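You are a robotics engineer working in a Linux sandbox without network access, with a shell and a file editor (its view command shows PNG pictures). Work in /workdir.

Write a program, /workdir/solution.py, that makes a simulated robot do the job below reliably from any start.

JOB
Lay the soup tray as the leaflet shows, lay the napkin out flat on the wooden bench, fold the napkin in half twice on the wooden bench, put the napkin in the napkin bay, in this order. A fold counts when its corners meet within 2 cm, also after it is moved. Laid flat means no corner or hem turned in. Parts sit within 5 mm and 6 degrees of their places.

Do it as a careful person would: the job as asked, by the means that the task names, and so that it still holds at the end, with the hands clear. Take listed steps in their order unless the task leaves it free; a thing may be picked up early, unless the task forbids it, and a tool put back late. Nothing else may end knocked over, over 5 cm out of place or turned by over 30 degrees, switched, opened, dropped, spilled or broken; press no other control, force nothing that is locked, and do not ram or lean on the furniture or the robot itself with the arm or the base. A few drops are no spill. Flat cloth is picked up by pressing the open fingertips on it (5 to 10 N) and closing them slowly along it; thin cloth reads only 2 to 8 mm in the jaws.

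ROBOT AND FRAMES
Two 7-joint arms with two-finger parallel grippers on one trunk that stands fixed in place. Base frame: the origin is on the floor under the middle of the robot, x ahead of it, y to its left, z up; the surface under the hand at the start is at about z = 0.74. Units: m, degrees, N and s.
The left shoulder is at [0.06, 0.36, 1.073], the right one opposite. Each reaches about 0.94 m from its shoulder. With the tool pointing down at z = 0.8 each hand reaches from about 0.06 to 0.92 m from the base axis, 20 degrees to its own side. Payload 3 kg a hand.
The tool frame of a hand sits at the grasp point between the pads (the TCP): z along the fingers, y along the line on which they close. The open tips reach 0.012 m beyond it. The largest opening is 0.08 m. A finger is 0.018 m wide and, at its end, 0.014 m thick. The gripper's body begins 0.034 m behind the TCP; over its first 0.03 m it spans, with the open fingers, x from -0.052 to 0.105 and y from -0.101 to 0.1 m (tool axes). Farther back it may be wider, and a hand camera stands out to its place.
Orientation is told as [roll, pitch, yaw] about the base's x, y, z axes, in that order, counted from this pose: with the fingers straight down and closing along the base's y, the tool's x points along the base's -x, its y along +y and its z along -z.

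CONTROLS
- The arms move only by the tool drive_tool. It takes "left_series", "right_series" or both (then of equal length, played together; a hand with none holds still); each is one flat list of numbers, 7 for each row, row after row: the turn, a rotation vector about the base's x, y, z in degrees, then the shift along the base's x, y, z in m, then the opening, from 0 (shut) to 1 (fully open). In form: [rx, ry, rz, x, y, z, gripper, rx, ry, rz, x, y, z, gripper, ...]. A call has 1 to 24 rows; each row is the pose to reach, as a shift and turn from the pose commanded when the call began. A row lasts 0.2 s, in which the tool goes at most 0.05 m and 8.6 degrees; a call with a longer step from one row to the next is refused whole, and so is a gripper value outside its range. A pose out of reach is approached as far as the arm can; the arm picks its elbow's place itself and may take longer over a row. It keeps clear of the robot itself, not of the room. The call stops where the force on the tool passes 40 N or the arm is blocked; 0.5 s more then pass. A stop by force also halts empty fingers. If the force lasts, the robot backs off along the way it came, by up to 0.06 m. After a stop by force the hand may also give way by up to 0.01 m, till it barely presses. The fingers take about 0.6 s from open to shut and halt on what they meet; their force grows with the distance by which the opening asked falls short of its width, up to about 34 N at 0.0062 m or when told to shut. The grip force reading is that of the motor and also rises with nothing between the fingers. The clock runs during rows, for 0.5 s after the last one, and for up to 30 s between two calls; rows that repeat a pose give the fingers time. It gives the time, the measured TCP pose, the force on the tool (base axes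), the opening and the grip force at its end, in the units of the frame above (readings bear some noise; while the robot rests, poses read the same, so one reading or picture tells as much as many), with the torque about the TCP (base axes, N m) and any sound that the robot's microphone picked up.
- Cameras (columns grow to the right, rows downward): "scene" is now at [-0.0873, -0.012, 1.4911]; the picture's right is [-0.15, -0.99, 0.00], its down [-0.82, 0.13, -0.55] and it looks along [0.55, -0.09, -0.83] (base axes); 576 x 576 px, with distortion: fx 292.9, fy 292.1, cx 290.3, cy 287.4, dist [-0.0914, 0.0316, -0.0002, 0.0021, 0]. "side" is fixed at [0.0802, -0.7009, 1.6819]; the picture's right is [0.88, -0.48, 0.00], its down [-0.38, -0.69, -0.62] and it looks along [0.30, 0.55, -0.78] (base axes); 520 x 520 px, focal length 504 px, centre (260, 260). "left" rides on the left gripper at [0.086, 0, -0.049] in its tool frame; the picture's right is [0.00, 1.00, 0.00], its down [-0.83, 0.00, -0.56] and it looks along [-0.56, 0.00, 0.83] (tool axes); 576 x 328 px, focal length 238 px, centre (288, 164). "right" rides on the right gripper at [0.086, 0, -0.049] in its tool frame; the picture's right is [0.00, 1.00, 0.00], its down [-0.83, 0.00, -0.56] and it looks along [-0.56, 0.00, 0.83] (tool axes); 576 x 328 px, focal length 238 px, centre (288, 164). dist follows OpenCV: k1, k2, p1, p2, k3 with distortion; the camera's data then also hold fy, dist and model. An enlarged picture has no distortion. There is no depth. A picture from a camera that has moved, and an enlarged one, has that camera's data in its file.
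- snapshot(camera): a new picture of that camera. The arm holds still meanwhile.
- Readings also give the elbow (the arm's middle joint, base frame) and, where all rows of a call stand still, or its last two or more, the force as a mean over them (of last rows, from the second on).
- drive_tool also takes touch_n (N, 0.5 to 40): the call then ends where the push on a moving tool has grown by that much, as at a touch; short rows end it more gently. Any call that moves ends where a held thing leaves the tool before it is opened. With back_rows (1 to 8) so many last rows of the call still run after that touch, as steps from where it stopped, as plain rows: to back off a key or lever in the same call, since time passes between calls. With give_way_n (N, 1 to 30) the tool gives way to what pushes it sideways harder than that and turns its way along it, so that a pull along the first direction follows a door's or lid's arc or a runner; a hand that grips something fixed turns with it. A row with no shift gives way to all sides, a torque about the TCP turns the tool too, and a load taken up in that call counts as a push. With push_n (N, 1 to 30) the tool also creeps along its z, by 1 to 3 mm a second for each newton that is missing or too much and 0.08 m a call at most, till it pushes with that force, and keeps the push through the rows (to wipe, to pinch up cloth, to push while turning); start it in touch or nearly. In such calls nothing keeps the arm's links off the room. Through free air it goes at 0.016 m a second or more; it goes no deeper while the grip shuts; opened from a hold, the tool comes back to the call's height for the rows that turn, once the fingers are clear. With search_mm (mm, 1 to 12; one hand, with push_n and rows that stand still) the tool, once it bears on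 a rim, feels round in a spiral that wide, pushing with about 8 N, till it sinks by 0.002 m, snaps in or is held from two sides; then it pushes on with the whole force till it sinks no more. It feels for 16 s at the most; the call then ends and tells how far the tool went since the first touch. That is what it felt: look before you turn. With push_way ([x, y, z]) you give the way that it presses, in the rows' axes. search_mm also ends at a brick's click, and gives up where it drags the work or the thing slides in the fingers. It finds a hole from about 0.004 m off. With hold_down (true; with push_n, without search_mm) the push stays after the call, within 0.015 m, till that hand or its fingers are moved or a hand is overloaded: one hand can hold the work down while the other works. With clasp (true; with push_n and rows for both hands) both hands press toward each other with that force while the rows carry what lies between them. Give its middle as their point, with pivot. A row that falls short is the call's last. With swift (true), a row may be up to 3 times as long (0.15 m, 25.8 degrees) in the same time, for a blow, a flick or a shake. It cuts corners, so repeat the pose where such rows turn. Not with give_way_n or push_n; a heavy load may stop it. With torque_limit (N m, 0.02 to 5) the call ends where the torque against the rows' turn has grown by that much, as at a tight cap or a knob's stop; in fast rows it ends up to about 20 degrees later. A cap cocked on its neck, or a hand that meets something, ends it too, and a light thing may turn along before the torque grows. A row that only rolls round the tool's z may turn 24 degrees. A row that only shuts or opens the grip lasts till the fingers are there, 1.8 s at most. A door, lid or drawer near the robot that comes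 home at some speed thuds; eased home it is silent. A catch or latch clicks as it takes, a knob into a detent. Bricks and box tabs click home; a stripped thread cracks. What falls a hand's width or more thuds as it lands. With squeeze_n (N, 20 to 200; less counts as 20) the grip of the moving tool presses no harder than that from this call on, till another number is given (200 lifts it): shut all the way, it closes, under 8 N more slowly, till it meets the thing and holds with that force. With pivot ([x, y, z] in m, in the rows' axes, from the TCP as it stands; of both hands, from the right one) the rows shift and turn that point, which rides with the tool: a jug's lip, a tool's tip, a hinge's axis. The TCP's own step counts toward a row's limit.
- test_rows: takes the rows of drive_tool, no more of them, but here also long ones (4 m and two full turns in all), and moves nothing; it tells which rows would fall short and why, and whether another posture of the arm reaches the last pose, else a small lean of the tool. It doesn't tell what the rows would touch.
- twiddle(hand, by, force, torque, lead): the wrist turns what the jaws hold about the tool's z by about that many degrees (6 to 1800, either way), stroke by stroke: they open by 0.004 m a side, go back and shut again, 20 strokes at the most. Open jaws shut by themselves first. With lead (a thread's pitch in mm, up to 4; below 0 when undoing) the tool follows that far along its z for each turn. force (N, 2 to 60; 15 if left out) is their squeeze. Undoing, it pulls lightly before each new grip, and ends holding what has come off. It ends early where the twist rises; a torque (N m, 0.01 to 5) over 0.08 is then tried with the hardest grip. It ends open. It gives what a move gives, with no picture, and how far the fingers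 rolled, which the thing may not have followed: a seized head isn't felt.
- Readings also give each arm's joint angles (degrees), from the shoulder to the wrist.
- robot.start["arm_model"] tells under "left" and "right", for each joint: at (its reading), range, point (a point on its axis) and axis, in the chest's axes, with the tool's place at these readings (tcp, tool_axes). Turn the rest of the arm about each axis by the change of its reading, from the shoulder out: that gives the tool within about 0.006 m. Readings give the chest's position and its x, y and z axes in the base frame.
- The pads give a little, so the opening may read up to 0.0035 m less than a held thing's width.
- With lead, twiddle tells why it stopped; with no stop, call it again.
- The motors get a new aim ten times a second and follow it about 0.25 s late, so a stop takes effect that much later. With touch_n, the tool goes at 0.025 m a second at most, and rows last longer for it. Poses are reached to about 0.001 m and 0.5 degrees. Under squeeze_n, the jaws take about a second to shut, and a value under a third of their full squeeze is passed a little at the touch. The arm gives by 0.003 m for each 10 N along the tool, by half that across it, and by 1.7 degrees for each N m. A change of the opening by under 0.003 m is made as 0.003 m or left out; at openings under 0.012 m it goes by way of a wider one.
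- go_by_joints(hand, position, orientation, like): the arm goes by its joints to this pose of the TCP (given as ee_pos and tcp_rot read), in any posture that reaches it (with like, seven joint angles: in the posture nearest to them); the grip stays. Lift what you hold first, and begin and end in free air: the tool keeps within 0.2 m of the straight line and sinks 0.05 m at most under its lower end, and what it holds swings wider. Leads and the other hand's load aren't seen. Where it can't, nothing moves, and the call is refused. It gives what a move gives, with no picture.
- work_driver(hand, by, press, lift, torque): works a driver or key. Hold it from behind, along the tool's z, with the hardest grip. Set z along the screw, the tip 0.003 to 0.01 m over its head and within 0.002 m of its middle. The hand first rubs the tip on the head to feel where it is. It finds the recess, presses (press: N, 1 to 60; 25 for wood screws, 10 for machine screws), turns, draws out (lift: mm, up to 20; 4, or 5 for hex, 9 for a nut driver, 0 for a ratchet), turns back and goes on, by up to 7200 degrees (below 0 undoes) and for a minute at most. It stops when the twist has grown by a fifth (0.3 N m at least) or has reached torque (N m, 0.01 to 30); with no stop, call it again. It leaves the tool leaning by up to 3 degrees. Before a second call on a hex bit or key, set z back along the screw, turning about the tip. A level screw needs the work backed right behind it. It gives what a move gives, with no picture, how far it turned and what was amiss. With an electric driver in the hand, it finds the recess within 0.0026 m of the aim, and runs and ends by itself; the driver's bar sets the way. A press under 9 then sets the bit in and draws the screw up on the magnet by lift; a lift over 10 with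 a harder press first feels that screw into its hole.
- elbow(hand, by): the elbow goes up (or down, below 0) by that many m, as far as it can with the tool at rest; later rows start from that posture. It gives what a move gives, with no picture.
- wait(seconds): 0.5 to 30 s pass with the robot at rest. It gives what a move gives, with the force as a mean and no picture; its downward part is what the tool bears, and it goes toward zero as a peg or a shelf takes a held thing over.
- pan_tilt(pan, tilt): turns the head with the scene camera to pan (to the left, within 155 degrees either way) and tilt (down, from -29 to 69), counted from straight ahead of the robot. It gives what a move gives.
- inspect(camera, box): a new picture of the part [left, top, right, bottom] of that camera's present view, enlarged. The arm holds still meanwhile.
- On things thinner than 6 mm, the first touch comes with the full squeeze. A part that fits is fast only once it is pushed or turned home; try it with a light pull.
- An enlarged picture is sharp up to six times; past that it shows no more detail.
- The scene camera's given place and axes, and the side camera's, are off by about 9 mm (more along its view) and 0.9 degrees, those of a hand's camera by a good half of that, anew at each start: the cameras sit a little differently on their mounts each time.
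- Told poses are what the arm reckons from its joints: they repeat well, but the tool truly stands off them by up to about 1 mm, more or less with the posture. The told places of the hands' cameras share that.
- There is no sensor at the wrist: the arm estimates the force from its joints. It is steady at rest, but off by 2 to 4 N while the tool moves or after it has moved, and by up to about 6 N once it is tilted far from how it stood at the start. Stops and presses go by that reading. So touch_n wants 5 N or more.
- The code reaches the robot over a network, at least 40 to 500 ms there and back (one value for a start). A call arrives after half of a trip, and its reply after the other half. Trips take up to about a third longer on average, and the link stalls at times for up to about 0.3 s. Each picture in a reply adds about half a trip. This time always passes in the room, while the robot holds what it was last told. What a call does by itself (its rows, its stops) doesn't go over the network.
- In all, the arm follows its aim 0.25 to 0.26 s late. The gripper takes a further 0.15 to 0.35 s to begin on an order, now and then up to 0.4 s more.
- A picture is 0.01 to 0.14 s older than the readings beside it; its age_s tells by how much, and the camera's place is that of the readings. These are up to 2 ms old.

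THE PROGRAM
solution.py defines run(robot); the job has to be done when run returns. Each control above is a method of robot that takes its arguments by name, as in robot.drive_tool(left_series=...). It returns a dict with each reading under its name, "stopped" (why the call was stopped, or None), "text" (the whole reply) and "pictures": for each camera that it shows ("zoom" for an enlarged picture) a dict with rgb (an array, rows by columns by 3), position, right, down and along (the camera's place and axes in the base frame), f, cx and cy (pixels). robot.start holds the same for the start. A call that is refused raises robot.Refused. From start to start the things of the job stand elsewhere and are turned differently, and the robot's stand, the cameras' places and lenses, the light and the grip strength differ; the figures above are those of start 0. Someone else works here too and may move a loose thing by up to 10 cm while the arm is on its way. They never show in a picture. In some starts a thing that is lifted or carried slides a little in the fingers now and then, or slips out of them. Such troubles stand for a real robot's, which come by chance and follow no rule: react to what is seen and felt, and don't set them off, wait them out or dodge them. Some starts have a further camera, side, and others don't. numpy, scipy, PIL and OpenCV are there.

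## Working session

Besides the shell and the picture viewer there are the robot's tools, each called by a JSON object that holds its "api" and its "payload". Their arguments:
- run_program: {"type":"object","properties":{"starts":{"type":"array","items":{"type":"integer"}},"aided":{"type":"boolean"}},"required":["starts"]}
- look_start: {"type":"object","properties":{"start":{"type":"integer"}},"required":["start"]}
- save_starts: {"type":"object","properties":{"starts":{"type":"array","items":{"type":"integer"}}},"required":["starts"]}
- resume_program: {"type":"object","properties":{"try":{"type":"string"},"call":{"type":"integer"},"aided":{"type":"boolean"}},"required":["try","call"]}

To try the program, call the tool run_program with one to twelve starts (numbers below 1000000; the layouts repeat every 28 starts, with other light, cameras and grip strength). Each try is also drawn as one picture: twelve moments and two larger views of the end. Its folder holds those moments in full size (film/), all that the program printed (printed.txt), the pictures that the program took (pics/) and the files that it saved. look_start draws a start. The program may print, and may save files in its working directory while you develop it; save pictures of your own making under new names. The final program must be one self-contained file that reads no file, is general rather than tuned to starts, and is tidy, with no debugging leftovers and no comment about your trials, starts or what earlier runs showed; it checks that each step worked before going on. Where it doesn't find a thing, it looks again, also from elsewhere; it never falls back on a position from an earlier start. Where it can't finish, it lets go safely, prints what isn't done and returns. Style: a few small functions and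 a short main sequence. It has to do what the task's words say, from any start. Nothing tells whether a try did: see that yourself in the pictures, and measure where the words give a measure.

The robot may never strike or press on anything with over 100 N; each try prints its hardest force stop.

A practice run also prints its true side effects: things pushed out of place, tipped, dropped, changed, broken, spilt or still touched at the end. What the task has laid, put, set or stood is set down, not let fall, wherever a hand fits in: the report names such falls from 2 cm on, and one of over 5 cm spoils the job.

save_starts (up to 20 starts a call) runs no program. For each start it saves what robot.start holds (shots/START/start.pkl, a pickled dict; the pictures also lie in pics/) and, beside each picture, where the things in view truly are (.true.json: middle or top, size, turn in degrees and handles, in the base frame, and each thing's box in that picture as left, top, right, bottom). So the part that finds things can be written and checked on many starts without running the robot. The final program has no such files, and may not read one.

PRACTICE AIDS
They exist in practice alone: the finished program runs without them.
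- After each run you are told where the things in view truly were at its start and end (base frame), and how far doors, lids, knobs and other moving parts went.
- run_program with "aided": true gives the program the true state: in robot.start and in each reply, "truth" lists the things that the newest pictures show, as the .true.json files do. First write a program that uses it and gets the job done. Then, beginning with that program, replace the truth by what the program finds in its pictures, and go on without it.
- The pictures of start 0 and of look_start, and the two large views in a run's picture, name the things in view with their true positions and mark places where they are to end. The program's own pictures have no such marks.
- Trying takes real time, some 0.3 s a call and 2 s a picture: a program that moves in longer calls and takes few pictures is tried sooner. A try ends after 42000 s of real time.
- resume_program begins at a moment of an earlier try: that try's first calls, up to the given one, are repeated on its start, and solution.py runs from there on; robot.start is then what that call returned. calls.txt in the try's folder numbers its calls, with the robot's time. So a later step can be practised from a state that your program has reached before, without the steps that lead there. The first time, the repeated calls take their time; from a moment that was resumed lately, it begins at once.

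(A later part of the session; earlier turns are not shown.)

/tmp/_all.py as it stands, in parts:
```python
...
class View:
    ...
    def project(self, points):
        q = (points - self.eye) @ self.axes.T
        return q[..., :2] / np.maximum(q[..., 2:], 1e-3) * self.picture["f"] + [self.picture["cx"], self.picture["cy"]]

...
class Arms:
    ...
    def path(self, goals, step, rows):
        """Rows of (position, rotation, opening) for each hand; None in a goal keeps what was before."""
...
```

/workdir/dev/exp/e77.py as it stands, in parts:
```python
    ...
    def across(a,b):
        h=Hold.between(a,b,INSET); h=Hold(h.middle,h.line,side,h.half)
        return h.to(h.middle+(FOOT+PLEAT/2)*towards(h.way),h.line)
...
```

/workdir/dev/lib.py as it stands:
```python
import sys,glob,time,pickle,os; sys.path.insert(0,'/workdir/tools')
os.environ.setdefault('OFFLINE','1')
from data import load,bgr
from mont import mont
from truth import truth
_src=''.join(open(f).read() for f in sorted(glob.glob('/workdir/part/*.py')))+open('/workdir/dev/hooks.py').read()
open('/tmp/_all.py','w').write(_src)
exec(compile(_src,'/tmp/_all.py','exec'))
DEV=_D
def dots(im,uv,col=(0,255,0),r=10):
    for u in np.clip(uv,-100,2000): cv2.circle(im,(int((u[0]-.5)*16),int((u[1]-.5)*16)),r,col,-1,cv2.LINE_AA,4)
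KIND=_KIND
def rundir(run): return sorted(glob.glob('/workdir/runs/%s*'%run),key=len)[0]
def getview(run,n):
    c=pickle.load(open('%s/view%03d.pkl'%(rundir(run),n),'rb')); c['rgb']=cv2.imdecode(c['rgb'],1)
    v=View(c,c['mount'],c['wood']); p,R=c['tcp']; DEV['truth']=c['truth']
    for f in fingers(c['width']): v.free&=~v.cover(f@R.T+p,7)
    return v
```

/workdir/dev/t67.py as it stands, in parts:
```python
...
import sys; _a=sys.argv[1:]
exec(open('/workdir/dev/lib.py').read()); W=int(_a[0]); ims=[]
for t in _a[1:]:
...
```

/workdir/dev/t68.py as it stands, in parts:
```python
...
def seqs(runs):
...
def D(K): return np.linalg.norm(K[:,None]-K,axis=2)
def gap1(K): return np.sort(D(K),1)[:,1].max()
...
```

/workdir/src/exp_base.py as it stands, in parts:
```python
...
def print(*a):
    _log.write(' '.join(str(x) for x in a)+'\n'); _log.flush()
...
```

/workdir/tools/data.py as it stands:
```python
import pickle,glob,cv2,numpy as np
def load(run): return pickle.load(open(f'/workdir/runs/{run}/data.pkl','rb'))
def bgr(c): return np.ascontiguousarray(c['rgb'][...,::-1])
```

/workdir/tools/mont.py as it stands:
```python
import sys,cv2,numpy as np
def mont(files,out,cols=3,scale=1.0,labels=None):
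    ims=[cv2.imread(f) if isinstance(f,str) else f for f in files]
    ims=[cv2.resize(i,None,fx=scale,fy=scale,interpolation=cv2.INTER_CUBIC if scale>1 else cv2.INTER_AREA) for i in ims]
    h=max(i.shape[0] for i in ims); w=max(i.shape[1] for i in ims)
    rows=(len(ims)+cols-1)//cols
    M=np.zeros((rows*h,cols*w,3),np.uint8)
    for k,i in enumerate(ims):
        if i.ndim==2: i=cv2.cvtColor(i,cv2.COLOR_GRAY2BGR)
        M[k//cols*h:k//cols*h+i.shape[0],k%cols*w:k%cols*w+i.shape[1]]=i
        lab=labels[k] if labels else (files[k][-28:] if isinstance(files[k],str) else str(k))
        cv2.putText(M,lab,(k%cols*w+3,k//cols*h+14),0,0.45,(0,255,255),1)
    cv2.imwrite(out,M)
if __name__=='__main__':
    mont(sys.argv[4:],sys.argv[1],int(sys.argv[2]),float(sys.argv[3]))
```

```bash
cd /workdir && cat > dev/t71.py <<'E'
import sys; sys.path.insert(0,'/workdir/dev')
from t68 import *
for c in seqs(sys.argv[1:]):
    if c.get('K1') is None: continue
    K0,K=c['K0'],c['K1']; d=D(K0)
    sh=[int(round(303-(d[k,(k+1)%4]+d[k,k-1])/2)) for k in range(4)]
    if gap1(K)>14:
        cen=K[:,:2].mean(0); r=np.linalg.norm(K[:,:2]-cen,axis=1)
        print('%-8s S1 %2d d02 %d d13 %d short %s z0 %s | r %s z1 %s ears %s v1 %d %s'%(c['run'].replace('start',''),gap1(K),d[0,2],d[1,3],sh,(K0[:,2]-740).tolist(),r.astype(int).tolist(),(K[:,2]-740).tolist(),[c['ears'].get(k) for k in (1,3)],c['v1'],c['trouble'][4:16]))
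    else: print('   ok',c['run'].replace('start',''),int(gap1(K)),int(d[1,3]),(K0[[1,3],2]-740).tolist(),[c['ears'].get(k,(0,))[0] for k in (1,3)],end=';') if '-v' in sys.argv else 0
E
python dev/t71.py 083 085 087 089 092 095 097 099 101 103 -v | sed 's/, /,/g'; sed -n 1,60p dev/t67.py
```

```text
083_0    S1 32 d02 424 d13 420 short [0,5,8,3] z0 [1,1,1,1] | r [157,138,147,147] z1 [1,1,7,3] ears [None,None] v1 90 napkin did n
083_0    S1 26 d02 422 d13 398 short [15,11,11,15] z0 [1,8,1,3] | r [151,133,157,140] z1 [10,0,1,5] ears [None,None] v1 115 
   ok 083_1 8 423 [1,1] [0,0];   ok 083_12 8 394 [1,22] [0,0];   ok 083_15 9 431 [5,2] [0,0];   ok 083_15 11 426 [1,3] [0,0];   ok 083_20 8 424 [1,1] [0,0];083_20   S1 21 d02 421 d13 424 short [7,2,1,7] z0 [3,1,1,7] | r [156,146,149,139] z1 [4,3,3,1] ears [None,None] v1 73 
083_20   S1 19 d02 431 d13 411 short [7,1,3,10] z0 [2,1,2,1] | r [153,144,158,139] z1 [2,1,1,1] ears [None,None] v1 98 second fold 
   ok 083_20 10 407 [1,1] [0,0];083_21   S1 15 d02 424 d13 417 short [3,1,7,9] z0 [1,1,1,6] | r [149,150,151,148] z1 [1,1,1,1] ears [None,None] v1 97 napkin did n
083_22   S1 24 d02 434 d13 401 short [10,2,4,13] z0 [1,2,1,1] | r [156,142,152,138] z1 [1,3,2,3] ears [None,None] v1 80 
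   ok 083_3 6 426 [1,8] [0,0];   ok 083_3 4 422 [6,1] [0,0];083_3    S1 28 d02 430 d13 420 short [4,3,0,1] z0 [2,8,1,10] | r [147,139,155,146] z1 [1,1,1,10] ears [None,None] v1 117 
083_7    S1 25 d02 426 d13 401 short [11,16,9,4] z0 [5,1,2,4] | r [155,138,149,144] z1 [7,2,1,3] ears [None,None] v1 63 
085_2    S1 31 d02 424 d13 409 short [9,7,7,9] z0 [1,1,1,1] | r [162,141,155,133] z1 [1,1,3,2] ears [None,None] v1 68 first fold i
   ok 089_26 8 427 [5,1] [0,0];   ok 089_26 9 421 [2,9] [0,0];089_34   S1 17 d02 428 d13 424 short [-3,3,5,0] z0 [1,1,2,1] | r [157,143,154,145] z1 [1,2,1,2] ears [None,None] v1 95 
   ok 089_49 7 424 [3,7] [0,0];   ok 089_49 6 420 [1,1] [0,0];   ok 092_24 7 422 [1,1] [0,0];   ok 092_24 4 426 [1,1] [0,0];   ok 092_26 8 420 [9,2] [0,0];   ok 092_26 7 430 [6,1] [0,0];   ok 092_34 5 427 [1,10] [0,0];092_34   S1 18 d02 424 d13 414 short [6,8,6,5] z0 [1,1,12,11] | r [151,146,153,143] z1 [2,11,1,13] ears [None,None] v1 65 
092_38   S1 51 d02 425 d13 417 short [0,3,10,7] z0 [1,4,1,3] | r [148,138,158,131] z1 [1,6,1,5] ears [None,None] v1 25 
   ok 092_45 9 414 [1,1] [0,0];092_49   S1 63 d02 431 d13 423 short [1,1,1,1] z0 [1,1,1,1] | r [146,146,155,143] z1 [1,2,1,1] ears [None,None] v1 20 
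   ok 092_49 11 427 [1,2] [0,0];   ok 095_24 8 421 [1,2] [0,0];   ok 095_24 7 424 [8,3] [0,0];   ok 095_25 12 421 [2,9] [0,0];   ok 095_26 8 429 [1,1] [0,0];095_27   S1 25 d02 429 d13 416 short [5,-2,2,9] z0 [1,3,2,22] | r [148,149,156,141] z1 [1,5,5,1] ears [None,None] v1 35 
095_32   S1 23 d02 426 d13 414 short [6,0,5,11] z0 [4,2,2,14] | r [148,145,155,139] z1 [3,8,10,1] ears [None,None] v1 27 
095_32   S1 24 d02 428 d13 424 short [1,0,2,4] z0 [9,3,2,11] | r [150,147,157,141] z1 [1,10,1,0] ears [None,None] v1 56 
095_39   S1 18 d02 427 d13 400 short [8,0,12,19] z0 [5,2,3,1] | r [156,147,149,139] z1 [1,1,2,1] ears [None,None] v1 86 hand cannot 
095_41   S1 21 d02 432 d13 395 short [16,3,3,17] z0 [1,7,1,18] | r [153,145,155,147] z1 [3,9,2,4] ears [None,None] v1 21 
   ok 095_46 3 428 [1,1] [0,0];   ok 095_49 10 415 [1,1] [0,0];   ok 095_51 2 431 [1,1] [0,0];   ok 095_51 12 413 [5,1] [0,0];   ok 095_51 13 416 [1,14] [0,0];   ok 101_32 9 422 [3,4] [1.6,2.1];   ok 101_35 5 429 [1,1] [1.7,1.8];101_40   S1 17 d02 411 d13 416 short [16,7,4,14] z0 [2,3,6,6] | r [147,150,154,142] z1 [8,1,1,11] ears [(1.0,32),(4.1,28)] v1 35 
   ok 101_43 5 426 [1,1] [1.9,1.6];   ok 101_44 6 410 [1,2] [2.4,2.3];   ok 101_46 7 421 [1,7] [4.0,5.1];101_48   S1 47 d02 428 d13 414 short [1,7,8,2] z0 [1,9,1,3] | r [164,139,162,138] z1 [1,9,1,1] ears [(3.2,25),(3.8,31)] v1 36 first fold i
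   ok 101_48 5 425 [3,5] [2.2,2.6];   ok 103_25 3 427 [1,1] [1.6,2.1];   ok 103_32 4 428 [7,1] [4.6,1.5];103_33   S1 15 d02 426 d13 424 short [5,4,-2,0] z0 [13,1,3,3] | r [149,151,151,150] z1 [16,1,1,4] ears [(3.3,22),(1.9,26)] v1 29 
   ok 103_33 8 424 [3,3] [2.9,3.2];   ok 103_35 3 426 [4,1] [4.3,2.1];   ok 103_40 9 429 [1,2] [1.9,1.7];103_40   S1 29 d02 434 d13 419 short [0,0,2,3] z0 [2,3,2,1] | r [157,141,146,131] z1 [22,8,3,12] ears [(1.7,53),(2.0,57)] v1 60 
   ok 103_41 4 429 [1,1] [1.5,0.7];   ok 103_44 6 430 [4,3] [1.9,2.1];   ok 103_46 8 424 [1,2] [2.5,3.6];103_48   S1 19 d02 430 d13 420 short [6,1,-1,4] z0 [1,1,1,1] | r [147,148,156,138] z1 [1,1,3,2] ears [(3.0,40),(4.1,36)] v1 43 
103_49   S1 47 d02 426 d13 415 short [9,0,1,11] z0 [1,2,2,1] | r [154,149,148,147] z1 [1,3,1,0] ears [(2.3,18),(2.1,22)] v1 25 
   ok 103_49 6 428 [1,2] [2.5,1.4];"""raw views with true corners: t67.py width run:view ..."""
import sys; _a=sys.argv[1:]
exec(open('/workdir/dev/lib.py').read()); W=int(_a[0]); ims=[]
for t in _a[1:]:
    run,n=t.split(':'); v=getview(run,int(n)); K=np.array([x for x in DEV['truth'] if x['name']=='napkin'][0]['own_corners'])
    im=np.ascontiguousarray(v.picture['rgb'][...,::-1]); uv=v.project(K); s=min(W/im.shape[1],W*.8/im.shape[0]); im=cv2.resize(im,None,fx=s,fy=s,interpolation=cv2.INTER_AREA if s<1 else cv2.INTER_CUBIC)
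    for j,u in enumerate(uv*s): cv2.circle(im,(int(u[0]),int(u[1])),4+j,[(0,255,255),(255,255,0),(255,0,255),(0,255,0)][j],1)
    cv2.putText(im,t.split('start')[1]+' z'+','.join('%d'%(1000*(k[2]-BENCH)+.5) for k in K),(3,14),0,0.5,(0,255,255))
    o=np.zeros((int(W*.8)+1,W+1,3),np.uint8); o[:im.shape[0],:im.shape[1]]=im; ims.append(o)
n=1750//W
while len(ims)%n and len(ims)>n: ims.append(np.zeros_like(ims[0]))
cv2.imwrite('/workdir/view/a.png',np.vstack([np.hstack(ims[i:i+n]) for i in range(0,len(ims),n)]))
```

```bash
cd /workdir && cat > dev/t72.py <<'E'
import sys; sys.path.insert(0,'/workdir/dev')
from t68 import *
R=[]
for c in seqs(sys.argv[1:]):
    if c.get('K1') is None: continue
    K0,K=c['K0'],c['K1']; d=D(K0[:,:2]); s=[d[k,k-1] for k in range(4)]
    d1=D(K); nb=np.argsort(d1,1)[:,1]
    free=[d[k,j] for k in range(4) for j in ((k+1)%4,) if nb[k]!=j]; fold=[d[k,j] for k in range(4) for j in ((k+1)%4,) if nb[k]==j]
    R.append((min(s),min(free),min(fold) if fold else 0,d[1,3],gap1(K)))
R=np.array(R)
for name,j in (('minside',0),('open hem',1),('folded side',2),('d13',3)):
    o=np.argsort(R[:,j]); print(name,' '.join('%d:%s'%(R[k,j],'X' if R[k,4]>20 else 'x' if R[k,4]>14 else '.') for k in o))
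E
python dev/t72.py 083 085 087 089 092 095 097 099 101 103
python - <<'E'
import re,glob,numpy as np
A=[]
for f in glob.glob('/workdir/runs/10[13]_start*/log.txt'):
    for l in open(f):
        if m:=re.match(r'EAR v(\d+) gap (\S+) out(\S+) K(\d) z(\S+) in(\S+) across(\S+)',l): A.append([float(x) for x in m.groups()])
A=np.array(A); g=A[(A[:,1]<7)]
e=g[:,5]-g[:,1]
print(len(g),'err of extreme point',np.percentile(e,[5,25,50,75,95]),'across',np.percentile(g[:,6],[5,25,50,75,95]))
l=g[:,4]<=2; print('low',l.sum(),np.percentile(e[l],[5,25,50,75,95]))
E
```

```text
minside 275:X 278:x 281:. 282:X 283:X 284:. 285:x 286:X 286:X 287:. 288:. 288:X 288:. 289:. 289:X 290:X 290:x 290:X 290:. 290:x 290:. 291:. 291:X 291:X 292:. 292:x 293:. 293:x 293:X 293:. 294:. 295:x 296:x 296:X 296:. 296:. 297:. 297:X 297:. 297:X 297:. 297:. 298:. 298:. 298:. 298:. 298:. 299:. 299:. 299:. 299:. 299:. 300:. 300:. 300:. 300:. 301:. 301:. 301:. 301:X 301:. 301:. 302:. 302:. 302:. 303:. 303:.
open hem 278:x 285:x 286:X 288:. 288:. 289:X 290:X 290:x 291:. 291:X 292:. 292:X 293:. 293:X 294:. 294:X 294:. 294:. 294:. 295:x 295:X 296:x 296:X 296:X 296:. 296:X 297:. 297:x 297:X 297:. 298:x 298:. 298:. 298:. 298:. 298:. 299:. 299:. 299:. 299:. 300:. 300:. 300:X 301:X 301:. 301:X 301:. 301:. 301:x 301:. 301:. 302:. 302:. 302:. 303:. 303:. 303:. 303:X 303:. 304:. 304:. 304:. 304:. 304:. 304:. 304:. 304:.
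folded side 275:X 281:. 282:X 283:X 284:. 286:X 287:. 287:X 288:x 288:. 288:X 288:x 288:. 289:. 290:x 290:X 290:. 290:. 291:X 292:x 293:x 293:X 293:. 294:X 295:x 296:. 296:. 296:. 297:X 297:X 297:. 297:. 298:. 298:. 298:. 298:. 298:x 298:X 299:. 299:. 299:. 299:. 300:x 300:. 300:. 300:. 300:. 300:. 300:. 301:X 301:. 301:. 301:. 301:. 301:. 301:. 302:. 302:. 302:. 302:. 302:. 302:. 303:. 303:. 303:X 303:X 304:.
d13 394:. 395:X 398:X 400:x 401:X 401:X 407:. 409:X 410:. 411:x 412:. 414:X 414:x 414:. 414:X 415:. 415:X 415:X 416:. 416:x 417:x 417:X 419:X 420:. 420:x 420:X 420:X 420:. 421:. 421:. 421:. 421:. 422:. 422:. 422:. 423:. 423:X 423:. 424:. 424:X 424:X 424:. 424:x 424:. 424:x 424:. 425:. 426:. 426:. 426:. 426:. 426:. 427:. 427:. 427:. 427:. 428:. 428:. 428:. 429:. 429:. 429:. 429:. 430:. 430:. 431:. 431:.
278 err of extreme point [-5.    -3.4   -1.9   -0.9    0.215] across [-4. -1. -0.  1.  4.]
low 173 [-4.4  -2.8  -1.4  -0.6   8.18]
```

```bash
cd /workdir && cat > dev/t73.py <<'E'
import sys,re,glob,numpy as np
def D(K): return np.linalg.norm(K[:,None]-K,axis=2)
def tw(a): return np.array([np.cos(np.radians(a)),np.sin(np.radians(a))])
for r in sys.argv[1:]:
  for d in sorted(glob.glob('/workdir/runs/%s_start*'%r)):
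    st=None
    for l in open(d+'/log.txt').read().splitlines():
        K=np.array(eval(m[1])) if (m:=re.search(r' K (\[\[.*\]\])',l)) else None
        if l.startswith('STAGE 0'): st={'K0':K}
        elif st is None: continue
        elif l.startswith('fold 1'):
            h=re.findall(r'\(\[(\S+) (\S+)\] (\S+) (\S+) \S+\)',l); st['h']=[[float(x) for x in q] for q in h]
        elif l.startswith(('  hang','  draped','  open')) and K is not None: st[l.split()[0]]=K
        elif l.startswith('STAGE 1') and K is not None:
            g=np.sort(D(K),1)[:,1].max()
            if g>14:
                h,e=st['h'][:2]; K0=st['K0']; front=(K0[:,:2]-K0[:,:2].mean(0))@tw(h[2]+90*e[3])>0
                way,line=tw(e[2]+90*e[3]),tw(e[2]); s='%-7s %2d'%(d.split('/')[-1].replace('start',''),g)
                for k in (1,3):
                    p=[j for j in ((k+1)%4,k-1) if front[j]!=front[k]][0]
                    if np.linalg.norm(K[k]-K[p])>14:
                        inw=line*np.sign((K[:,:2].mean(0)-K[k,:2])@line)
                        f=lambda Q:'(%d,%d,%d)'%((Q[k,:2]-Q[p,:2])@way,(Q[k,:2]-Q[p,:2])@inw,Q[k,2]-Q[p,2])
                        s+=' K%d %s'%(k,'bottom' if front[k] else 'top')+''.join(' %s%s'%(t[0],f(st[t])) for t in ('hang','draped','open') if t in st)+' end'+f(K)
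                print(s)
            st=None
E
python dev/t73.py 083 085 087 089 092 095 097 099 101 103
```

```text
083_0   32 K1 bottom h(66,20,-1) d(26,20,0) o(26,20,0) end(26,20,0)
083_0   26 K1 bottom h(7,17,6) d(11,24,-1) o(11,24,-1) end(11,24,-1) K3 top h(-13,24,0) d(-12,12,-4) o(-12,11,-5) end(-12,11,-5)
083_20  21 K3 bottom h(36,16,-4) d(12,17,-2) o(12,17,-2) end(12,17,-3)
083_20  19 K3 top h(-7,18,3) d(-4,19,0) o(-4,19,0) end(-4,19,0)
083_21  15 K3 bottom h(29,2,5) d(17,2,0) o(15,2,0) end(15,2,0)
083_22  24 K3 bottom h(0,12,7) d(16,18,2) o(15,18,2) end(15,18,2)
083_3   28 K1 bottom h(51,8,1) d(23,17,0) o(23,17,0) end(23,17,0)
083_7   25 K1 bottom h(18,35,13) d(18,17,-5) o(18,17,-5) end(18,17,-5)
085_2   31 K1 top h(2,20,-10) d(-18,13,-2) o(-19,13,-2) end(-19,13,-2) K3 bottom h(0,27,0) d(12,30,1) o(12,29,1) end(12,29,1)
089_34  17 K1 bottom h(27,14,-18) d(-9,14,1) o(-10,14,1) end(-10,14,1)
092_34  18 K1 bottom h(0,9,-2) d(12,4,9) o(11,4,9) end(11,4,9) K3 top h(-16,7,3) d(-10,10,12) o(-10,10,12) end(-10,10,12)
092_38  51 K3 bottom h(15,8,-8) d(39,32,4) o(39,32,4) end(39,32,4)
092_49  63 K3 bottom h(14,7,-6) d(60,17,0) o(61,18,0) end(61,18,0)
095_27  25 K3 bottom h(23,15,-4) d(19,15,-4) o(19,15,-4) end(19,15,-4)
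095_32  23 K3 bottom h(26,18,-3) d(16,17,-9) o(15,15,-9) end(15,15,-9)
095_32  24 K3 bottom h(21,3,-4) d(18,15,-1) o(18,17,-1) end(18,17,-1)
095_39  18 K3 top h(-7,29,15) d(-5,18,0) o(-5,17,0) end(-5,17,0)
095_41  21 K3 bottom h(15,13,10) d(21,5,1) o(21,6,1) end(21,6,1)
101_40  17 K3 top h(-5,11,10) d(6,12,10) o(6,12,10) end(6,12,10)
101_48  47 K1 top h(-12,24,-27) d(-41,25,8) o(-40,25,8) end(-40,25,8) K3 bottom h(14,25,-8) d(0,24,0) o(1,24,0) end(1,24,0)
103_33  15 K1 bottom h(20,-1,-5) d(0,0,-15) o(0,-1,-15) end(0,-1,-15)
103_40  29 K3 bottom h(3,17,-2) d(11,26,-10) o(11,26,-9) end(11,26,-10)
103_48  19 K3 top h(1,14,14) d(7,18,-1) o(7,18,-1) end(7,18,-1)
103_49  47 K3 bottom h(13,4,20) d(46,9,0) o(46,10,-1) end(46,10,-1)
```

```bash
cd /workdir && grep -h "^fold 1" runs/10[13]_start*/log.txt | cut -c1-120; python - <<'E'
import pickle,glob
for d in sorted(glob.glob('/workdir/runs/10[13]_start*')):
    b=pickle.load(open(d+'/bench.pkl','rb')); print(d[-2:],round(b['front'],3),round(b['left'],3),b['tray'].round(2),end=' ; ')
E
cat part/50_bench.py | sed -n 1,140p
```

```text
fold 1 ([0.4853 0.3763] 58.64 1 0.1388) 0 ([0.51 0.3016] 90 1 0.1388) 2.567 last ([0.6458 0.2818] 60 -1 0.1273)
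fold 1 ([0.463 0.2677] 49.75 1 0.1404) 0 ([0.51 0.2937] 90 1 0.1404) 1.741 last ([0.61 0.1643] 50 -1 0.1233)
fold 1 ([0.4836 0.382] 51.36 1 0.1392) 0 ([0.51 0.3304] 90 1 0.1392) 4.479 last ([0.6289 0.2946] 60 -1 0.111)
fold 1 ([0.545 0.3738] 62.71 1 0.1391) 0.2735 ([0.51 0.3331] 90 1 0.1391) 3.387 last ([0.4426 0.4231] 60 1 0.1455)
fold 1 ([0.5272 0.3367] 56.7 1 0.1402) 0 ([0.51 0.3192] 90 1 0.1402) 3.06 last ([0.4301 0.3942] 60 1 0.1435)
fold 1 ([0.5109 0.376] 59.54 1 0.1409) 0.008508 ([0.51 0.3621] 90 1 0.1409) 6.08 last ([0.6649 0.2846] 60 -1 0.1429)
fold 1 ([0.5082 0.3436] 48.71 1 0.1388) 0 ([0.51 0.3312] 90 1 0.1388) 3.273 last ([0.6582 0.2348] 50 -1 0.126)
fold 1 ([0.5659 0.2926] 49.5 -1 0.1398) 0 ([0.51 0.3312] 90 1 0.1398) 3.195 last ([0.6544 0.2301] 50 -1 0.1321)
fold 1 ([0.6025 0.3384] 78.47 -1 0.1401) 0.187 ([0.51 0.3124] 90 1 0.1401) 2.224 last ([0.7077 0.3214] 80 -1 0.1386)
fold 1 ([0.5106 0.3705] 51.08 1 0.1408) 0 ([0.51 0.3034] 90 1 0.1408) 2.565 last ([0.6499 0.252] 50 -1 0.1452)
fold 1 ([0.4847 0.3723] 38.42 1 0.1389) 0.009719 ([0.51 0.4203] 80 1 0.1389) 14.67 last ([0.4136 0.4602] 40 1 0.1461)
fold 1 ([0.4758 0.3597] 49.24 1 0.1412) 0 ([0.51 0.4203] 80 1 0.1412) 14.48 last ([0.6124 0.2364] 50 -1 0.14)
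fold 1 ([0.4958 0.2498] 49.71 1 0.1401) 0 ([0.51 0.2933] 90 1 0.1401) 1.74 last ([0.4201 0.3197] 50 1 0.1426)
fold 1 ([0.5115 0.3702] 48.63 1 0.1415) 0 ([0.51 0.3306] 90 1 0.1415) 4.31 last ([0.6499 0.2492] 50 -1 0.1442)
fold 1 ([0.5037 0.3716] 51.78 1 0.1413) 0 ([0.51 0.3306] 90 1 0.1413) 4.328 last ([0.6499 0.2492] 50 -1 0.1421)
fold 1 ([0.5199 0.3896] 90.78 -1 0.1397) 2.425 ([0.51 0.3612] 90 1 0.1397) 5.817 last ([0.6245 0.3962] 90 -1 0.1369)
fold 1 ([0.5874 0.301] 58.79 -1 0.1398) 0 ([0.51 0.3492] 90 1 0.1398) 4.675 last ([0.4301 0.3942] 60 1 0.1438)
fold 1 ([0.5223 0.3748] 59.27 1 0.1405) 0.03907 ([0.51 0.3622] 90 1 0.1405) 5.374 last ([0.4301 0.4222] 60 1 0.143)
fold 1 ([0.5331 0.3236] 52.36 1 0.1391) 0 ([0.51 0.3291] 90 1 0.1391) 3.069 last ([0.4451 0.3905] 50 1 0.1453)
fold 1 ([0.4767 0.4125] 80.17 1 0.1386) 0.6512 ([0.51 0.3616] 90 1 0.1386) 6.31 last ([0.6577 0.3705] 80 -1 0.1429)
fold 1 ([0.522 0.3811] 67.61 1 0.1404) 0.2069 ([0.51 0.3616] 90 1 0.1404) 5.796 last ([0.419 0.4229] 70 1 0.1454)
25 0.28 0.542 [ 5.000e-01 -9.000e-02  9.457e+01] ; 32 0.23 0.592 [ 4.1000e-01 -7.0000e-02  2.6903e+02] ; 33 0.232 0.59 [ 4.2000e-01 -1.0000e-01  2.6453e+02] ; 35 0.23 0.494 [  0.43  -0.23 174.24] ; 39 0.23 0.691 [4.4000e-01 7.0000e-02 2.8452e+02] ; 40 0.23 0.59 [ 0.43 -0.07  4.51] ; 41 0.232 0.591 [ 4.600e-01 -2.000e-02  8.709e+01] ; 43 0.23 0.593 [ 4.3000e-01 -2.0000e-02  1.7932e+02] ; 44 0.28 0.639 [ 4.8000e-01 -8.0000e-02  2.7086e+02] ; 46 0.23 0.592 [ 4.3000e-01 -3.0000e-02  1.8101e+02] ; 48 0.23 0.591 [ 4.0000e-01 -1.0000e-01  2.6962e+02] ; 50 0.28 0.591 [ 4.8000e-01 -1.0000e-01  1.0638e+02] ; 25 0.28 0.542 [ 5.00e-01 -9.00e-02  9.45e+01] ; 32 0.23 0.593 [ 4.1000e-01 -7.0000e-02  2.6873e+02] ; 33 0.23 0.59 [ 4.2000e-01 -1.0000e-01  2.6473e+02] ; 35 0.23 0.493 [  0.43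  -0.23 174.27] ; 39 0.23 0.691 [4.400e-01 7.000e-02 2.846e+02] ; 40 0.23 0.591 [ 0.43 -0.07  4.79] ; 41 0.232 0.591 [ 4.600e-01 -2.000e-02  8.669e+01] ; 44 0.28 0.639 [ 4.8000e-01 -8.0000e-02  2.7087e+02] ; 46 0.23 0.592 [ 4.3000e-01 -3.0000e-02  1.8135e+02] ; 48 0.23 0.589 [ 4.0000e-01 -1.0000e-01  2.6992e+02] ; 49 0.23 0.592 [ 4.500e-01 -5.000e-02  9.901e+01] ; 50 0.28 0.591 [ 4.8000e-01 -1.0000e-01  1.0632e+02] ; 

# ---------------------------------------------------------------- the bench and what stands on it

CELL, CORNER, CELLS = 0.002, np.array([-0.1, -1.0]), (650, 950)
MARGINS = (0.004, 0.007, 0.011, 0.018)
COUNTS = {"lid": 1, "bowl": 1, "tumbler": 1, "stand": 1, "coaster": 1, "shaker": 1, "dish": 3}
WARE, REST = (0.48, -0.47), {"left": np.array([0.42, 0.56, 1.02]), "right": np.array([0.42, -0.56, 1.02])}


def cells(points):
    index = np.clip(np.rint((np.asarray(points)[..., :2] - CORNER) / CELL).astype(int), 0, np.subtract(CELLS, 1))
    return index[..., 0], index[..., 1]


def disc(radius):
    reach = int(radius / CELL + 0.5)
    return np.uint8(np.hypot(*np.mgrid[-reach:reach + 1, -reach:reach + 1]) <= radius / CELL + 0.3)


def tray_points(tray):
    tops = [box((x0, y0, height), (x1, y1, height), 0.003) for x0, y0, x1, y1, height in WALLS]
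    points = np.vstack([*tops, box((-0.16, -0.145, 0), (0.16, 0.145, 0), 0.005), TRAY_EDGES[:, [0, 1, 4]]])
    return np.c_[on_tray(tray, points), FLOOR + points[:, 2]]


def leaflet_body(leaflet):
    """The leaflet's sloping face and the prop behind it."""
    across, up, _ = box((-0.21, 0, 0), (0.21, 0.4, 0), 0.005).T
    points = leaflet_points(leaflet[None], across, up)[0]
    return np.c_[points[:, :2], np.minimum(points[:, 2], BENCH + 0.267)]


def moved_with(piece, before, after):
    """The piece after the tray under it has gone from one pose to the other."""
    return piece.within(at(before, 0), turn(UP, before[2])).moved(at(after, 0), turn(UP, after[2]))


class Relief:
    """The height of what stands on the bench, cell by cell, grown sideways by each of the margins."""

    def __init__(self, ground_heights, points):
        heights = ground_heights.copy()
        np.maximum.at(heights, cells(points), points[:, 2])
        self.grown = np.array([cv2.dilate(heights, disc(margin)) for margin in MARGINS])

    def rise(self, points):
        """For each margin, how far the points would have to rise to be clear."""
        return (self.grown[(slice(None), *cells(points))] - points[:, 2]).max(1)

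    def crowding(self, points):
        return np.dot(self.rise(points) > -0.001, (20, 3, 1, 0.3))


class Bench:
    """Where everything was last seen, and the moves that keep clear of it. held is the piece in the right tool's frame."""

    def __init__(self, arms):
        self.arms, self.tray, self.leaflet, self.held, self.front, self.left = arms, None, None, None, None, None
        self.pieces, self.vacated = [], []
        self.heights = np.full(CELLS, BENCH, np.float32)
        for shoulder in SHOULDER.values():
            cv2.circle(self.heights, tuple(int(k) for k in cells(shoulder)[::-1]), int(0.11 / CELL), 1.15, -1)

    def relief(self, without=None):
        points = [np.zeros((0, 3))] + [piece.skin() for piece in self.pieces if piece is not without]
        points += [] if self.tray is None else [tray_points(self.tray)]
        points += [] if self.leaflet is None else [leaflet_body(self.leaflet)]
        return Relief(self.heights, np.vstack(points))

    def room(self, xy):
        """Whether a piece can stand here, as far as the bench's edges, the leaflet and the clutter go."""
        ahead, across = in_tray(self.leaflet, xy)
        on_bench = xy[0] > self.front + 0.012 and xy[1] < self.left - 0.012
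        return on_bench and self.heights[cells(xy)] < BENCH + 0.02 and not (-0.005 < ahead < 0.25 and abs(across) < 0.21)

    def is_on_tray(self, xy):
        return np.all(abs(in_tray(self.tray, xy)) < [0.16, 0.145])

    def levels(self, xy):
        """The heights of what a piece may stand on here."""
        return (FLOOR,) if self.is_on_tray(xy) else (BENCH, BENCH + 0.01)

    def route(self, hand, position, rotation):
        """Poses that lead up, across at the lowest safe height, and down to this pose."""
        relief, start = self.relief(), self.arms.pose(hand)
        solid = np.vstack([hand_points(self.arms.width(hand))] + ([self.held.skin()] if self.held and hand == "right" else []))
        yaws = [yaw_and_lean(hand, *pose)[0] for pose in (start, (position, rotation))]
        count = int(max(np.linalg.norm(position - start[0]) / 0.04, abs(yaws[1] - yaws[0]) / 6.5)) + 2
        straight = between(hand, start, (position, rotation), np.linspace(0, 1, count))
        level, way = BENCH, straight
        for _ in range(2):
            rises = [(p[2], relief.rise(solid @ r.T + p)[-1] + 0.015) for p, r in way]
            level = max([level] + [z + rise for z, rise in rises if rise > 0])
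            way = [eased(hand, at(p, max(p[2], level)), r) for p, r in straight]
        return way[int(start[0][2] > level):] + [(position, rotation)] * int(position[2] < level)

    def travel(self, hand, position, rotation, opening=None):
        """Move over everything on the bench to this pose, or as near to it as the arm comes with ease."""
        for _ in range(3):
            way = self.route(hand, position, rotation)
            stopped = self.arms.go(*({hand: (*pose, opening if k else None)} for k, pose in enumerate(way, len(way) == 1)))
            if not stopped or "left the tool" in stopped:
                return
            here, turned = self.arms.pose(hand)
            self.arms.go({hand: eased(hand, at(here, max(here[2], BENCH + 0.22)), turned)})
            self.arms.repose(hand, *eased(hand, at(position, max(position[2], BENCH + 0.24)), rotation))
        raise Unfinished(f"the {hand} arm cannot get to {np.round(position, 2)}")

    def rest(self, hand):
        self.travel(hand, REST[hand], tool(0), FULLY_OPEN)

    def look(self, hand):
        return self.arms.look(hand).without([self.held.moved(*self.arms.pose("right"))] if self.held else [])

    def view(self, hand, xy, span, yaw, slant, z=BENCH, spin=0):
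        """A picture of this place from so far away, or from as near to that as the arm gets."""
        target = at(xy, z)
        position, rotation = viewpoint(target, span, yaw, slant, spin)
        leans = [turn(np.cross(UP, target - SHOULDER[hand]), lean) for lean in sorted(range(-30, 31, 2), key=abs)]
        pose = min(((target + lean @ (position - target), lean @ rotation) for lean in leans), key=lambda pose: max(stretch(hand, *pose), 0.74))
        with contextlib.suppress(Unfinished):
            self.travel(hand, *pose, None if self.held else FULLY_OPEN)
        return self.look(hand)

    def set_tray(self, tray):
        """Take this for the tray's pose; what stands on it has gone along."""
        self.pieces = [moved_with(p, self.tray, tray) if self.is_on_tray(p.middle) else p for p in self.pieces]
        self.tray = tray

    def find_tray(self, hand):
        """Find the tray, and by it this camera's true place on its mount and the colour of the bench's wood."""
        arms, side = self.arms, 1 if hand == "right" else -1
        for xy in ((0.45, -0.05), (0.45, -0.25), (0.45, 0.1), (0.38, -0.1)):
            overview = self.view(hand, xy, 0.48, 0, 0)
            tray, _, quality = fit_tray(search_tray(overview), [overview])
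            note("tray searched", tray, quality)  # DEV
            if quality > 0.3:
                self.set_tray(tray)
                yaw = heading(at(tray, 0) - SHOULDER[hand])
```

```bash
cd /workdir && cat > dev/t74.py <<'E'
import sys,re,glob,numpy as np,collections
def D(K): return np.linalg.norm(K[:,None]-K,axis=2)
def tw(a): return np.array([np.cos(np.radians(a)),np.sin(np.radians(a))])
S=collections.defaultdict(list)
for r in sys.argv[1:]:
  for d in sorted(glob.glob('/workdir/runs/%s_start*'%r)):
    st=None; hands=None; go=''; unb=[]
    for l in open(d+'/log.txt').read().splitlines():
        K=np.array(eval(m[1])) if (m:=re.search(r' K (\[\[.*\]\])',l)) else None
        if l.startswith('  go'): go=l
        if l.startswith('  opened'):
            hands=np.array([[float(a),float(b)] for a,b in re.findall(r'\([lr] \[(\S+) (\S+) ',go)])*1000; unb=[]
        if l.startswith('unbend'): unb.append(np.array([float(x) for x in re.search(r'\[(\S+) (\S+)\]',l).groups()])*1000)
        if l.startswith('STAGE 0'): st={'K0':K}
        elif st is None: continue
        elif l.startswith('fold 1'):
            h=re.findall(r'\(\[(\S+) (\S+)\] (\S+) (\S+) \S+\)',l); st['h']=[[float(x) for x in q] for q in h]
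        elif l.startswith(('  hang','  draped','  open')) and K is not None: st[l.split()[0]]=K
        elif l.startswith('STAGE 1') and K is not None and hands is not None and len(hands)==2:
            h,e=st['h'][:2]; K0=st['K0']; front=(K0[:,:2]-K0[:,:2].mean(0))@tw(h[2]+90*e[3])>0
            way,line=tw(e[2]+90*e[3]),tw(e[2])
            held=np.argsort(np.linalg.norm(K0[:,:2]-hands.mean(0),axis=1))[:2]
            halved=front[held].sum()==1
            for k in (1,3):
                p=[j for j in ((k+1)%4,k-1) if front[j]!=front[k]][0]; H=st.get('hang',K*0)
                S['front' if front[k] else 'rear','held' if k in held else 'far','halved' if halved else 'whole'].append('%d%s(%d)'%(np.linalg.norm(K[k]-K[p]),'u'*any(np.linalg.norm(u-K0[k,:2])<60 for u in unb),(H[k,:2]-H[p,:2])@way))
            st=None
for k in sorted(S): print(k,len(S[k]),' '.join(sorted(S[k],key=lambda s:-int(re.match(r'\d+',s)[0]))))
E
python dev/t74.py 083 085 087 089 092 095 097 099 101 103
```

```text
('front', 'far', 'halved') 2 7(17) 5(-2)
('front', 'far', 'whole') 44 63(14) 51(15) 47(13) 32(66) 31(0) 29(3) 28(51) 25(18) 25(23) 24(21) 24u(14) 23(26) 21(36) 17(27) 15(29) 15(0) 11(25) 9(45) 9(7) 8(41) 8(24) 8(-13) 8(9) 8(17) 7(9) 7(25) 7u(31) 6(19) 6(2) 6u(19) 5(14) 5(32) 5(1) 4(3) 4(12) 3u(6) 3(21) 2(12) 2(18) 2(8) 2(19) 2(18) 1(0) 1(16)
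('front', 'held', 'whole') 21 26(7) 24(0) 21(15) 15(20) 10(29) 9(27) 8u(28) 7(13) 6(5) 6(1) 6(15) 5(18) 4(7) 3(6) 3(31) 3u(14) 2(7) 2(0) 2(22) 2(4) 1(30)
('rear', 'far', 'whole') 21 19(-7) 19(1) 18(-7) 17(-13) 12(-9) 12(-6) 11(-11) 10(-9) 7(-5) 6(-26) 6(-11) 5(-39) 5(-1) 5(-13) 5(-49) 5(-16) 3(-14) 3(-1) 3(-7) 2(-18) 2(-18)
('rear', 'held', 'halved') 2 8(-17) 7(-9)
('rear', 'held', 'whole') 44 47(-12) 23(2) 18(-16) 17u(-5) 13(-9) 13(-20) 12(-13) 12(-10) 11(-7) 10(-1) 9(-15) 9(-31) 9(-9) 9u(-26) 9(-38) 8(-6) 8(-2) 8(-14) 8(-13) 8(1) 8(-8) 7(-22) 7(-11) 7(-14) 7(-22) 6(-16) 6(-31) 6(-2) 5(-3) 5(-8) 5(0) 5(-2) 5(-25) 5(0) 4(-12) 4(-2) 4(-25) 4(-14) 3u(-19) 3(-1) 3(-5) 2(-11) 2(-5) 2(-1)
```

```bash
cd /workdir && sed -e "s/^                S\[.*$/                q=[j for j in ((k+1)%4,(k-1)%4) if front[j]==front[k]][0]; d0=D(K0[:,:2]); S['front' if front[k] else 'rear'].append((int(np.linalg.norm(K[k]-K[p])),int(d0[k,q]),int(d0[k,p]),int(K0[k,2]-740),int(d0[1,3])))/" -e "s/^for k in sorted(S).*/for k in S: print(k,' '.join('%d:%d,%d,z%d'%s[:4] for s in sorted(S[k],reverse=True)))/" dev/t74.py > dev/t75.py && python dev/t75.py 083 085 087 089 092 095 097 099 101 103; grep -n "^def \|^class " dev/lib.py; cat dev/top.py | head -30
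```

```text
front 63:301,303,z1 51:302,290,z3 47:301,283,z1 32:295,299,z1 31:289,297,z1 29:297,303,z1 28:296,302,z8 26:294,290,z8 25:291,294,z22 25:286,287,z1 24:302,298,z3 24:300,297,z11 24:294,286,z1 23:292,291,z14 21:304,288,z7 21:296,275,z18 17:295,304,z1 15:304,293,z1 15:298,290,z6 15:297,292,z1 11:302,296,z3 10:307,301,z1 9:304,303,z5 9:303,301,z1 9:294,289,z1 8:304,302,z3 8:304,288,z3 8:302,301,z2 8:299,300,z1 8:296,305,z1 8:294,290,z22 7:303,301,z3 7:301,303,z1 7:301,300,z7 7:296,297,z9 7:292,304,z1 6:305,298,z1 6:304,305,z1 6:300,301,z8 6:299,290,z1 6:298,293,z3 6:294,299,z9 5:304,303,z2 5:303,304,z1 5:303,302,z1 5:302,305,z1 5:302,303,z9 4:303,296,z6 4:299,300,z1 4:298,304,z5 3:305,304,z1 3:303,303,z1 3:303,299,z5 3:302,298,z4 3:297,301,z5 2:305,301,z1 2:305,301,z1 2:304,305,z1 2:304,303,z1 2:304,302,z10 2:303,306,z1 2:301,303,z2 2:299,300,z3 2:298,306,z7 1:305,302,z1 1:304,303,z3 1:302,294,z1
rear 47:290,301,z9 23:291,301,z1 19:296,302,z1 19:290,295,z1 18:300,295,z11 18:278,288,z1 17:293,282,z3 17:285,293,z6 13:296,302,z4 13:294,288,z14 12:304,302,z3 12:297,303,z7 12:293,296,z2 12:291,296,z1 11:306,293,z1 11:301,304,z2 10:299,302,z2 10:288,284,z1 9:306,300,z1 9:304,301,z2 9:303,301,z10 9:302,299,z2 9:301,301,z4 8:305,298,z1 8:303,299,z1 8:303,299,z1 8:300,302,z2 8:299,304,z3 8:297,302,z2 8:288,287,z1 7:306,301,z6 7:305,300,z2 7:303,303,z3 7:302,299,z8 7:301,300,z1 7:294,288,z1 6:306,297,z4 6:304,299,z1 6:304,291,z1 6:304,281,z1 6:296,301,z4 5:305,305,z1 5:305,304,z2 5:305,302,z2 5:304,304,z1 5:304,299,z1 5:303,300,z3 5:301,304,z1 5:300,303,z1 5:300,302,z1 5:298,298,z1 5:298,297,z1 4:307,301,z1 4:306,303,z3 4:303,304,z1 4:302,300,z1 3:303,303,z2 3:303,298,z1 3:302,299,z1 3:301,305,z3 3:301,300,z7 3:301,290,z1 2:307,302,z1 2:307,298,z1 2:305,302,z1 2:304,300,z1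 2:301,303,z1
10:def dots(im,uv,col=(0,255,0),r=10):
13:def rundir(run): return sorted(glob.glob('/workdir/runs/%s*'%run),key=len)[0]
14:def getview(run,n):
"""top.py size span run:view ... : top views round the true corners' middle, with the true corners marked"""
import sys,re
_a=sys.argv; sys.argv=['x']
exec(open('/workdir/dev/lib.py').read())
size,span=int(_a[1]),float(_a[2]); ims=[]
for t in _a[3:]:
    run,n=t.split(':'); n=int(n)
    pic=pickle.load(open('/workdir/runs/%s/view%03d.pkl'%(run,n),'rb')); v=getview(run,n)
    K=np.array([x for x in pic['truth'] if x['name']=='napkin'][0]['own_corners']); mid=np.array([x for x in pic['truth'] if x['name']=='napkin'][0]['centre'][:2])
    px=span/size; c=mid-span/2
    im=ground(v,np.ascontiguousarray(v.picture['rgb']),BENCH+.002,c,(size,size),px)
    im=np.ascontiguousarray(im[::-1,::-1,::-1]).astype(np.uint8)
    for j,k in enumerate(K):
        q=size-1-((k[:2]-c)/px); cv2.circle(im,(int(q[1]),int(q[0])),3,[(0,255,255),(255,255,0),(255,0,255),(0,255,0)][j],1)
    cv2.putText(im,t.split('start')[1],(3,14),0,0.5,(0,255,255)); ims.append(im)
n=max(1,1700//size)
while len(ims)%n and len(ims)>n: ims.append(np.zeros_like(ims[0]))
cv2.imwrite('/workdir/view/a.png',np.vstack([np.hstack(ims[i:i+n]) for i in range(0,len(ims),n)]))
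```

```bash
cd /workdir && cat dev/lib.py | head -30; cat > dev/t76.py <<'E'
import sys; _a=sys.argv[1:]
exec(open('/workdir/dev/lib.py').read()); sys.path.insert(0,'/workdir/dev')
from t68 import seqs
ims=[]
for c in list(seqs(['103']))[:12]:
    v=getview(c['run'],c['v0']); K=np.array([x for x in DEV['truth'] if x['name']=='napkin'][0]['own_corners'])
    K[:,2]=0.741; uv=np.float32(v.project(K)); n=300
    M=cv2.getPerspectiveTransform(uv,np.float32([[10,10],[n+10,10],[n+10,n+10],[10,n+10]]))
    im=cv2.warpPerspective(np.ascontiguousarray(v.picture['rgb'][...,::-1]),M,(n+20,n+20),flags=cv2.INTER_CUBIC); cv2.putText(im,c['run'][-2:],(12,24),0,0.5,(0,255,255)); ims.append(im)
cv2.imwrite('/workdir/view/a.png',np.vstack([np.hstack(ims[i:i+4]) for i in range(0,12,4)]))
E
python dev/t76.py
```

```text
import sys,glob,time,pickle,os; sys.path.insert(0,'/workdir/tools')
os.environ.setdefault('OFFLINE','1')
from data import load,bgr
from mont import mont
from truth import truth
_src=''.join(open(f).read() for f in sorted(glob.glob('/workdir/part/*.py')))+open('/workdir/dev/hooks.py').read()
open('/tmp/_all.py','w').write(_src)
exec(compile(_src,'/tmp/_all.py','exec'))
DEV=_D
def dots(im,uv,col=(0,255,0),r=10):
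    for u in np.clip(uv,-100,2000): cv2.circle(im,(int((u[0]-.5)*16),int((u[1]-.5)*16)),r,col,-1,cv2.LINE_AA,4)
KIND=_KIND
def rundir(run): return sorted(glob.glob('/workdir/runs/%s*'%run),key=len)[0]
def getview(run,n):
    c=pickle.load(open('%s/view%03d.pkl'%(rundir(run),n),'rb')); c['rgb']=cv2.imdecode(c['rgb'],1)
    v=View(c,c['mount'],c['wood']); p,R=c['tcp']; DEV['truth']=c['truth']
    for f in fingers(c['width']): v.free&=~v.cover(f@R.T+p,7)
    return v
```

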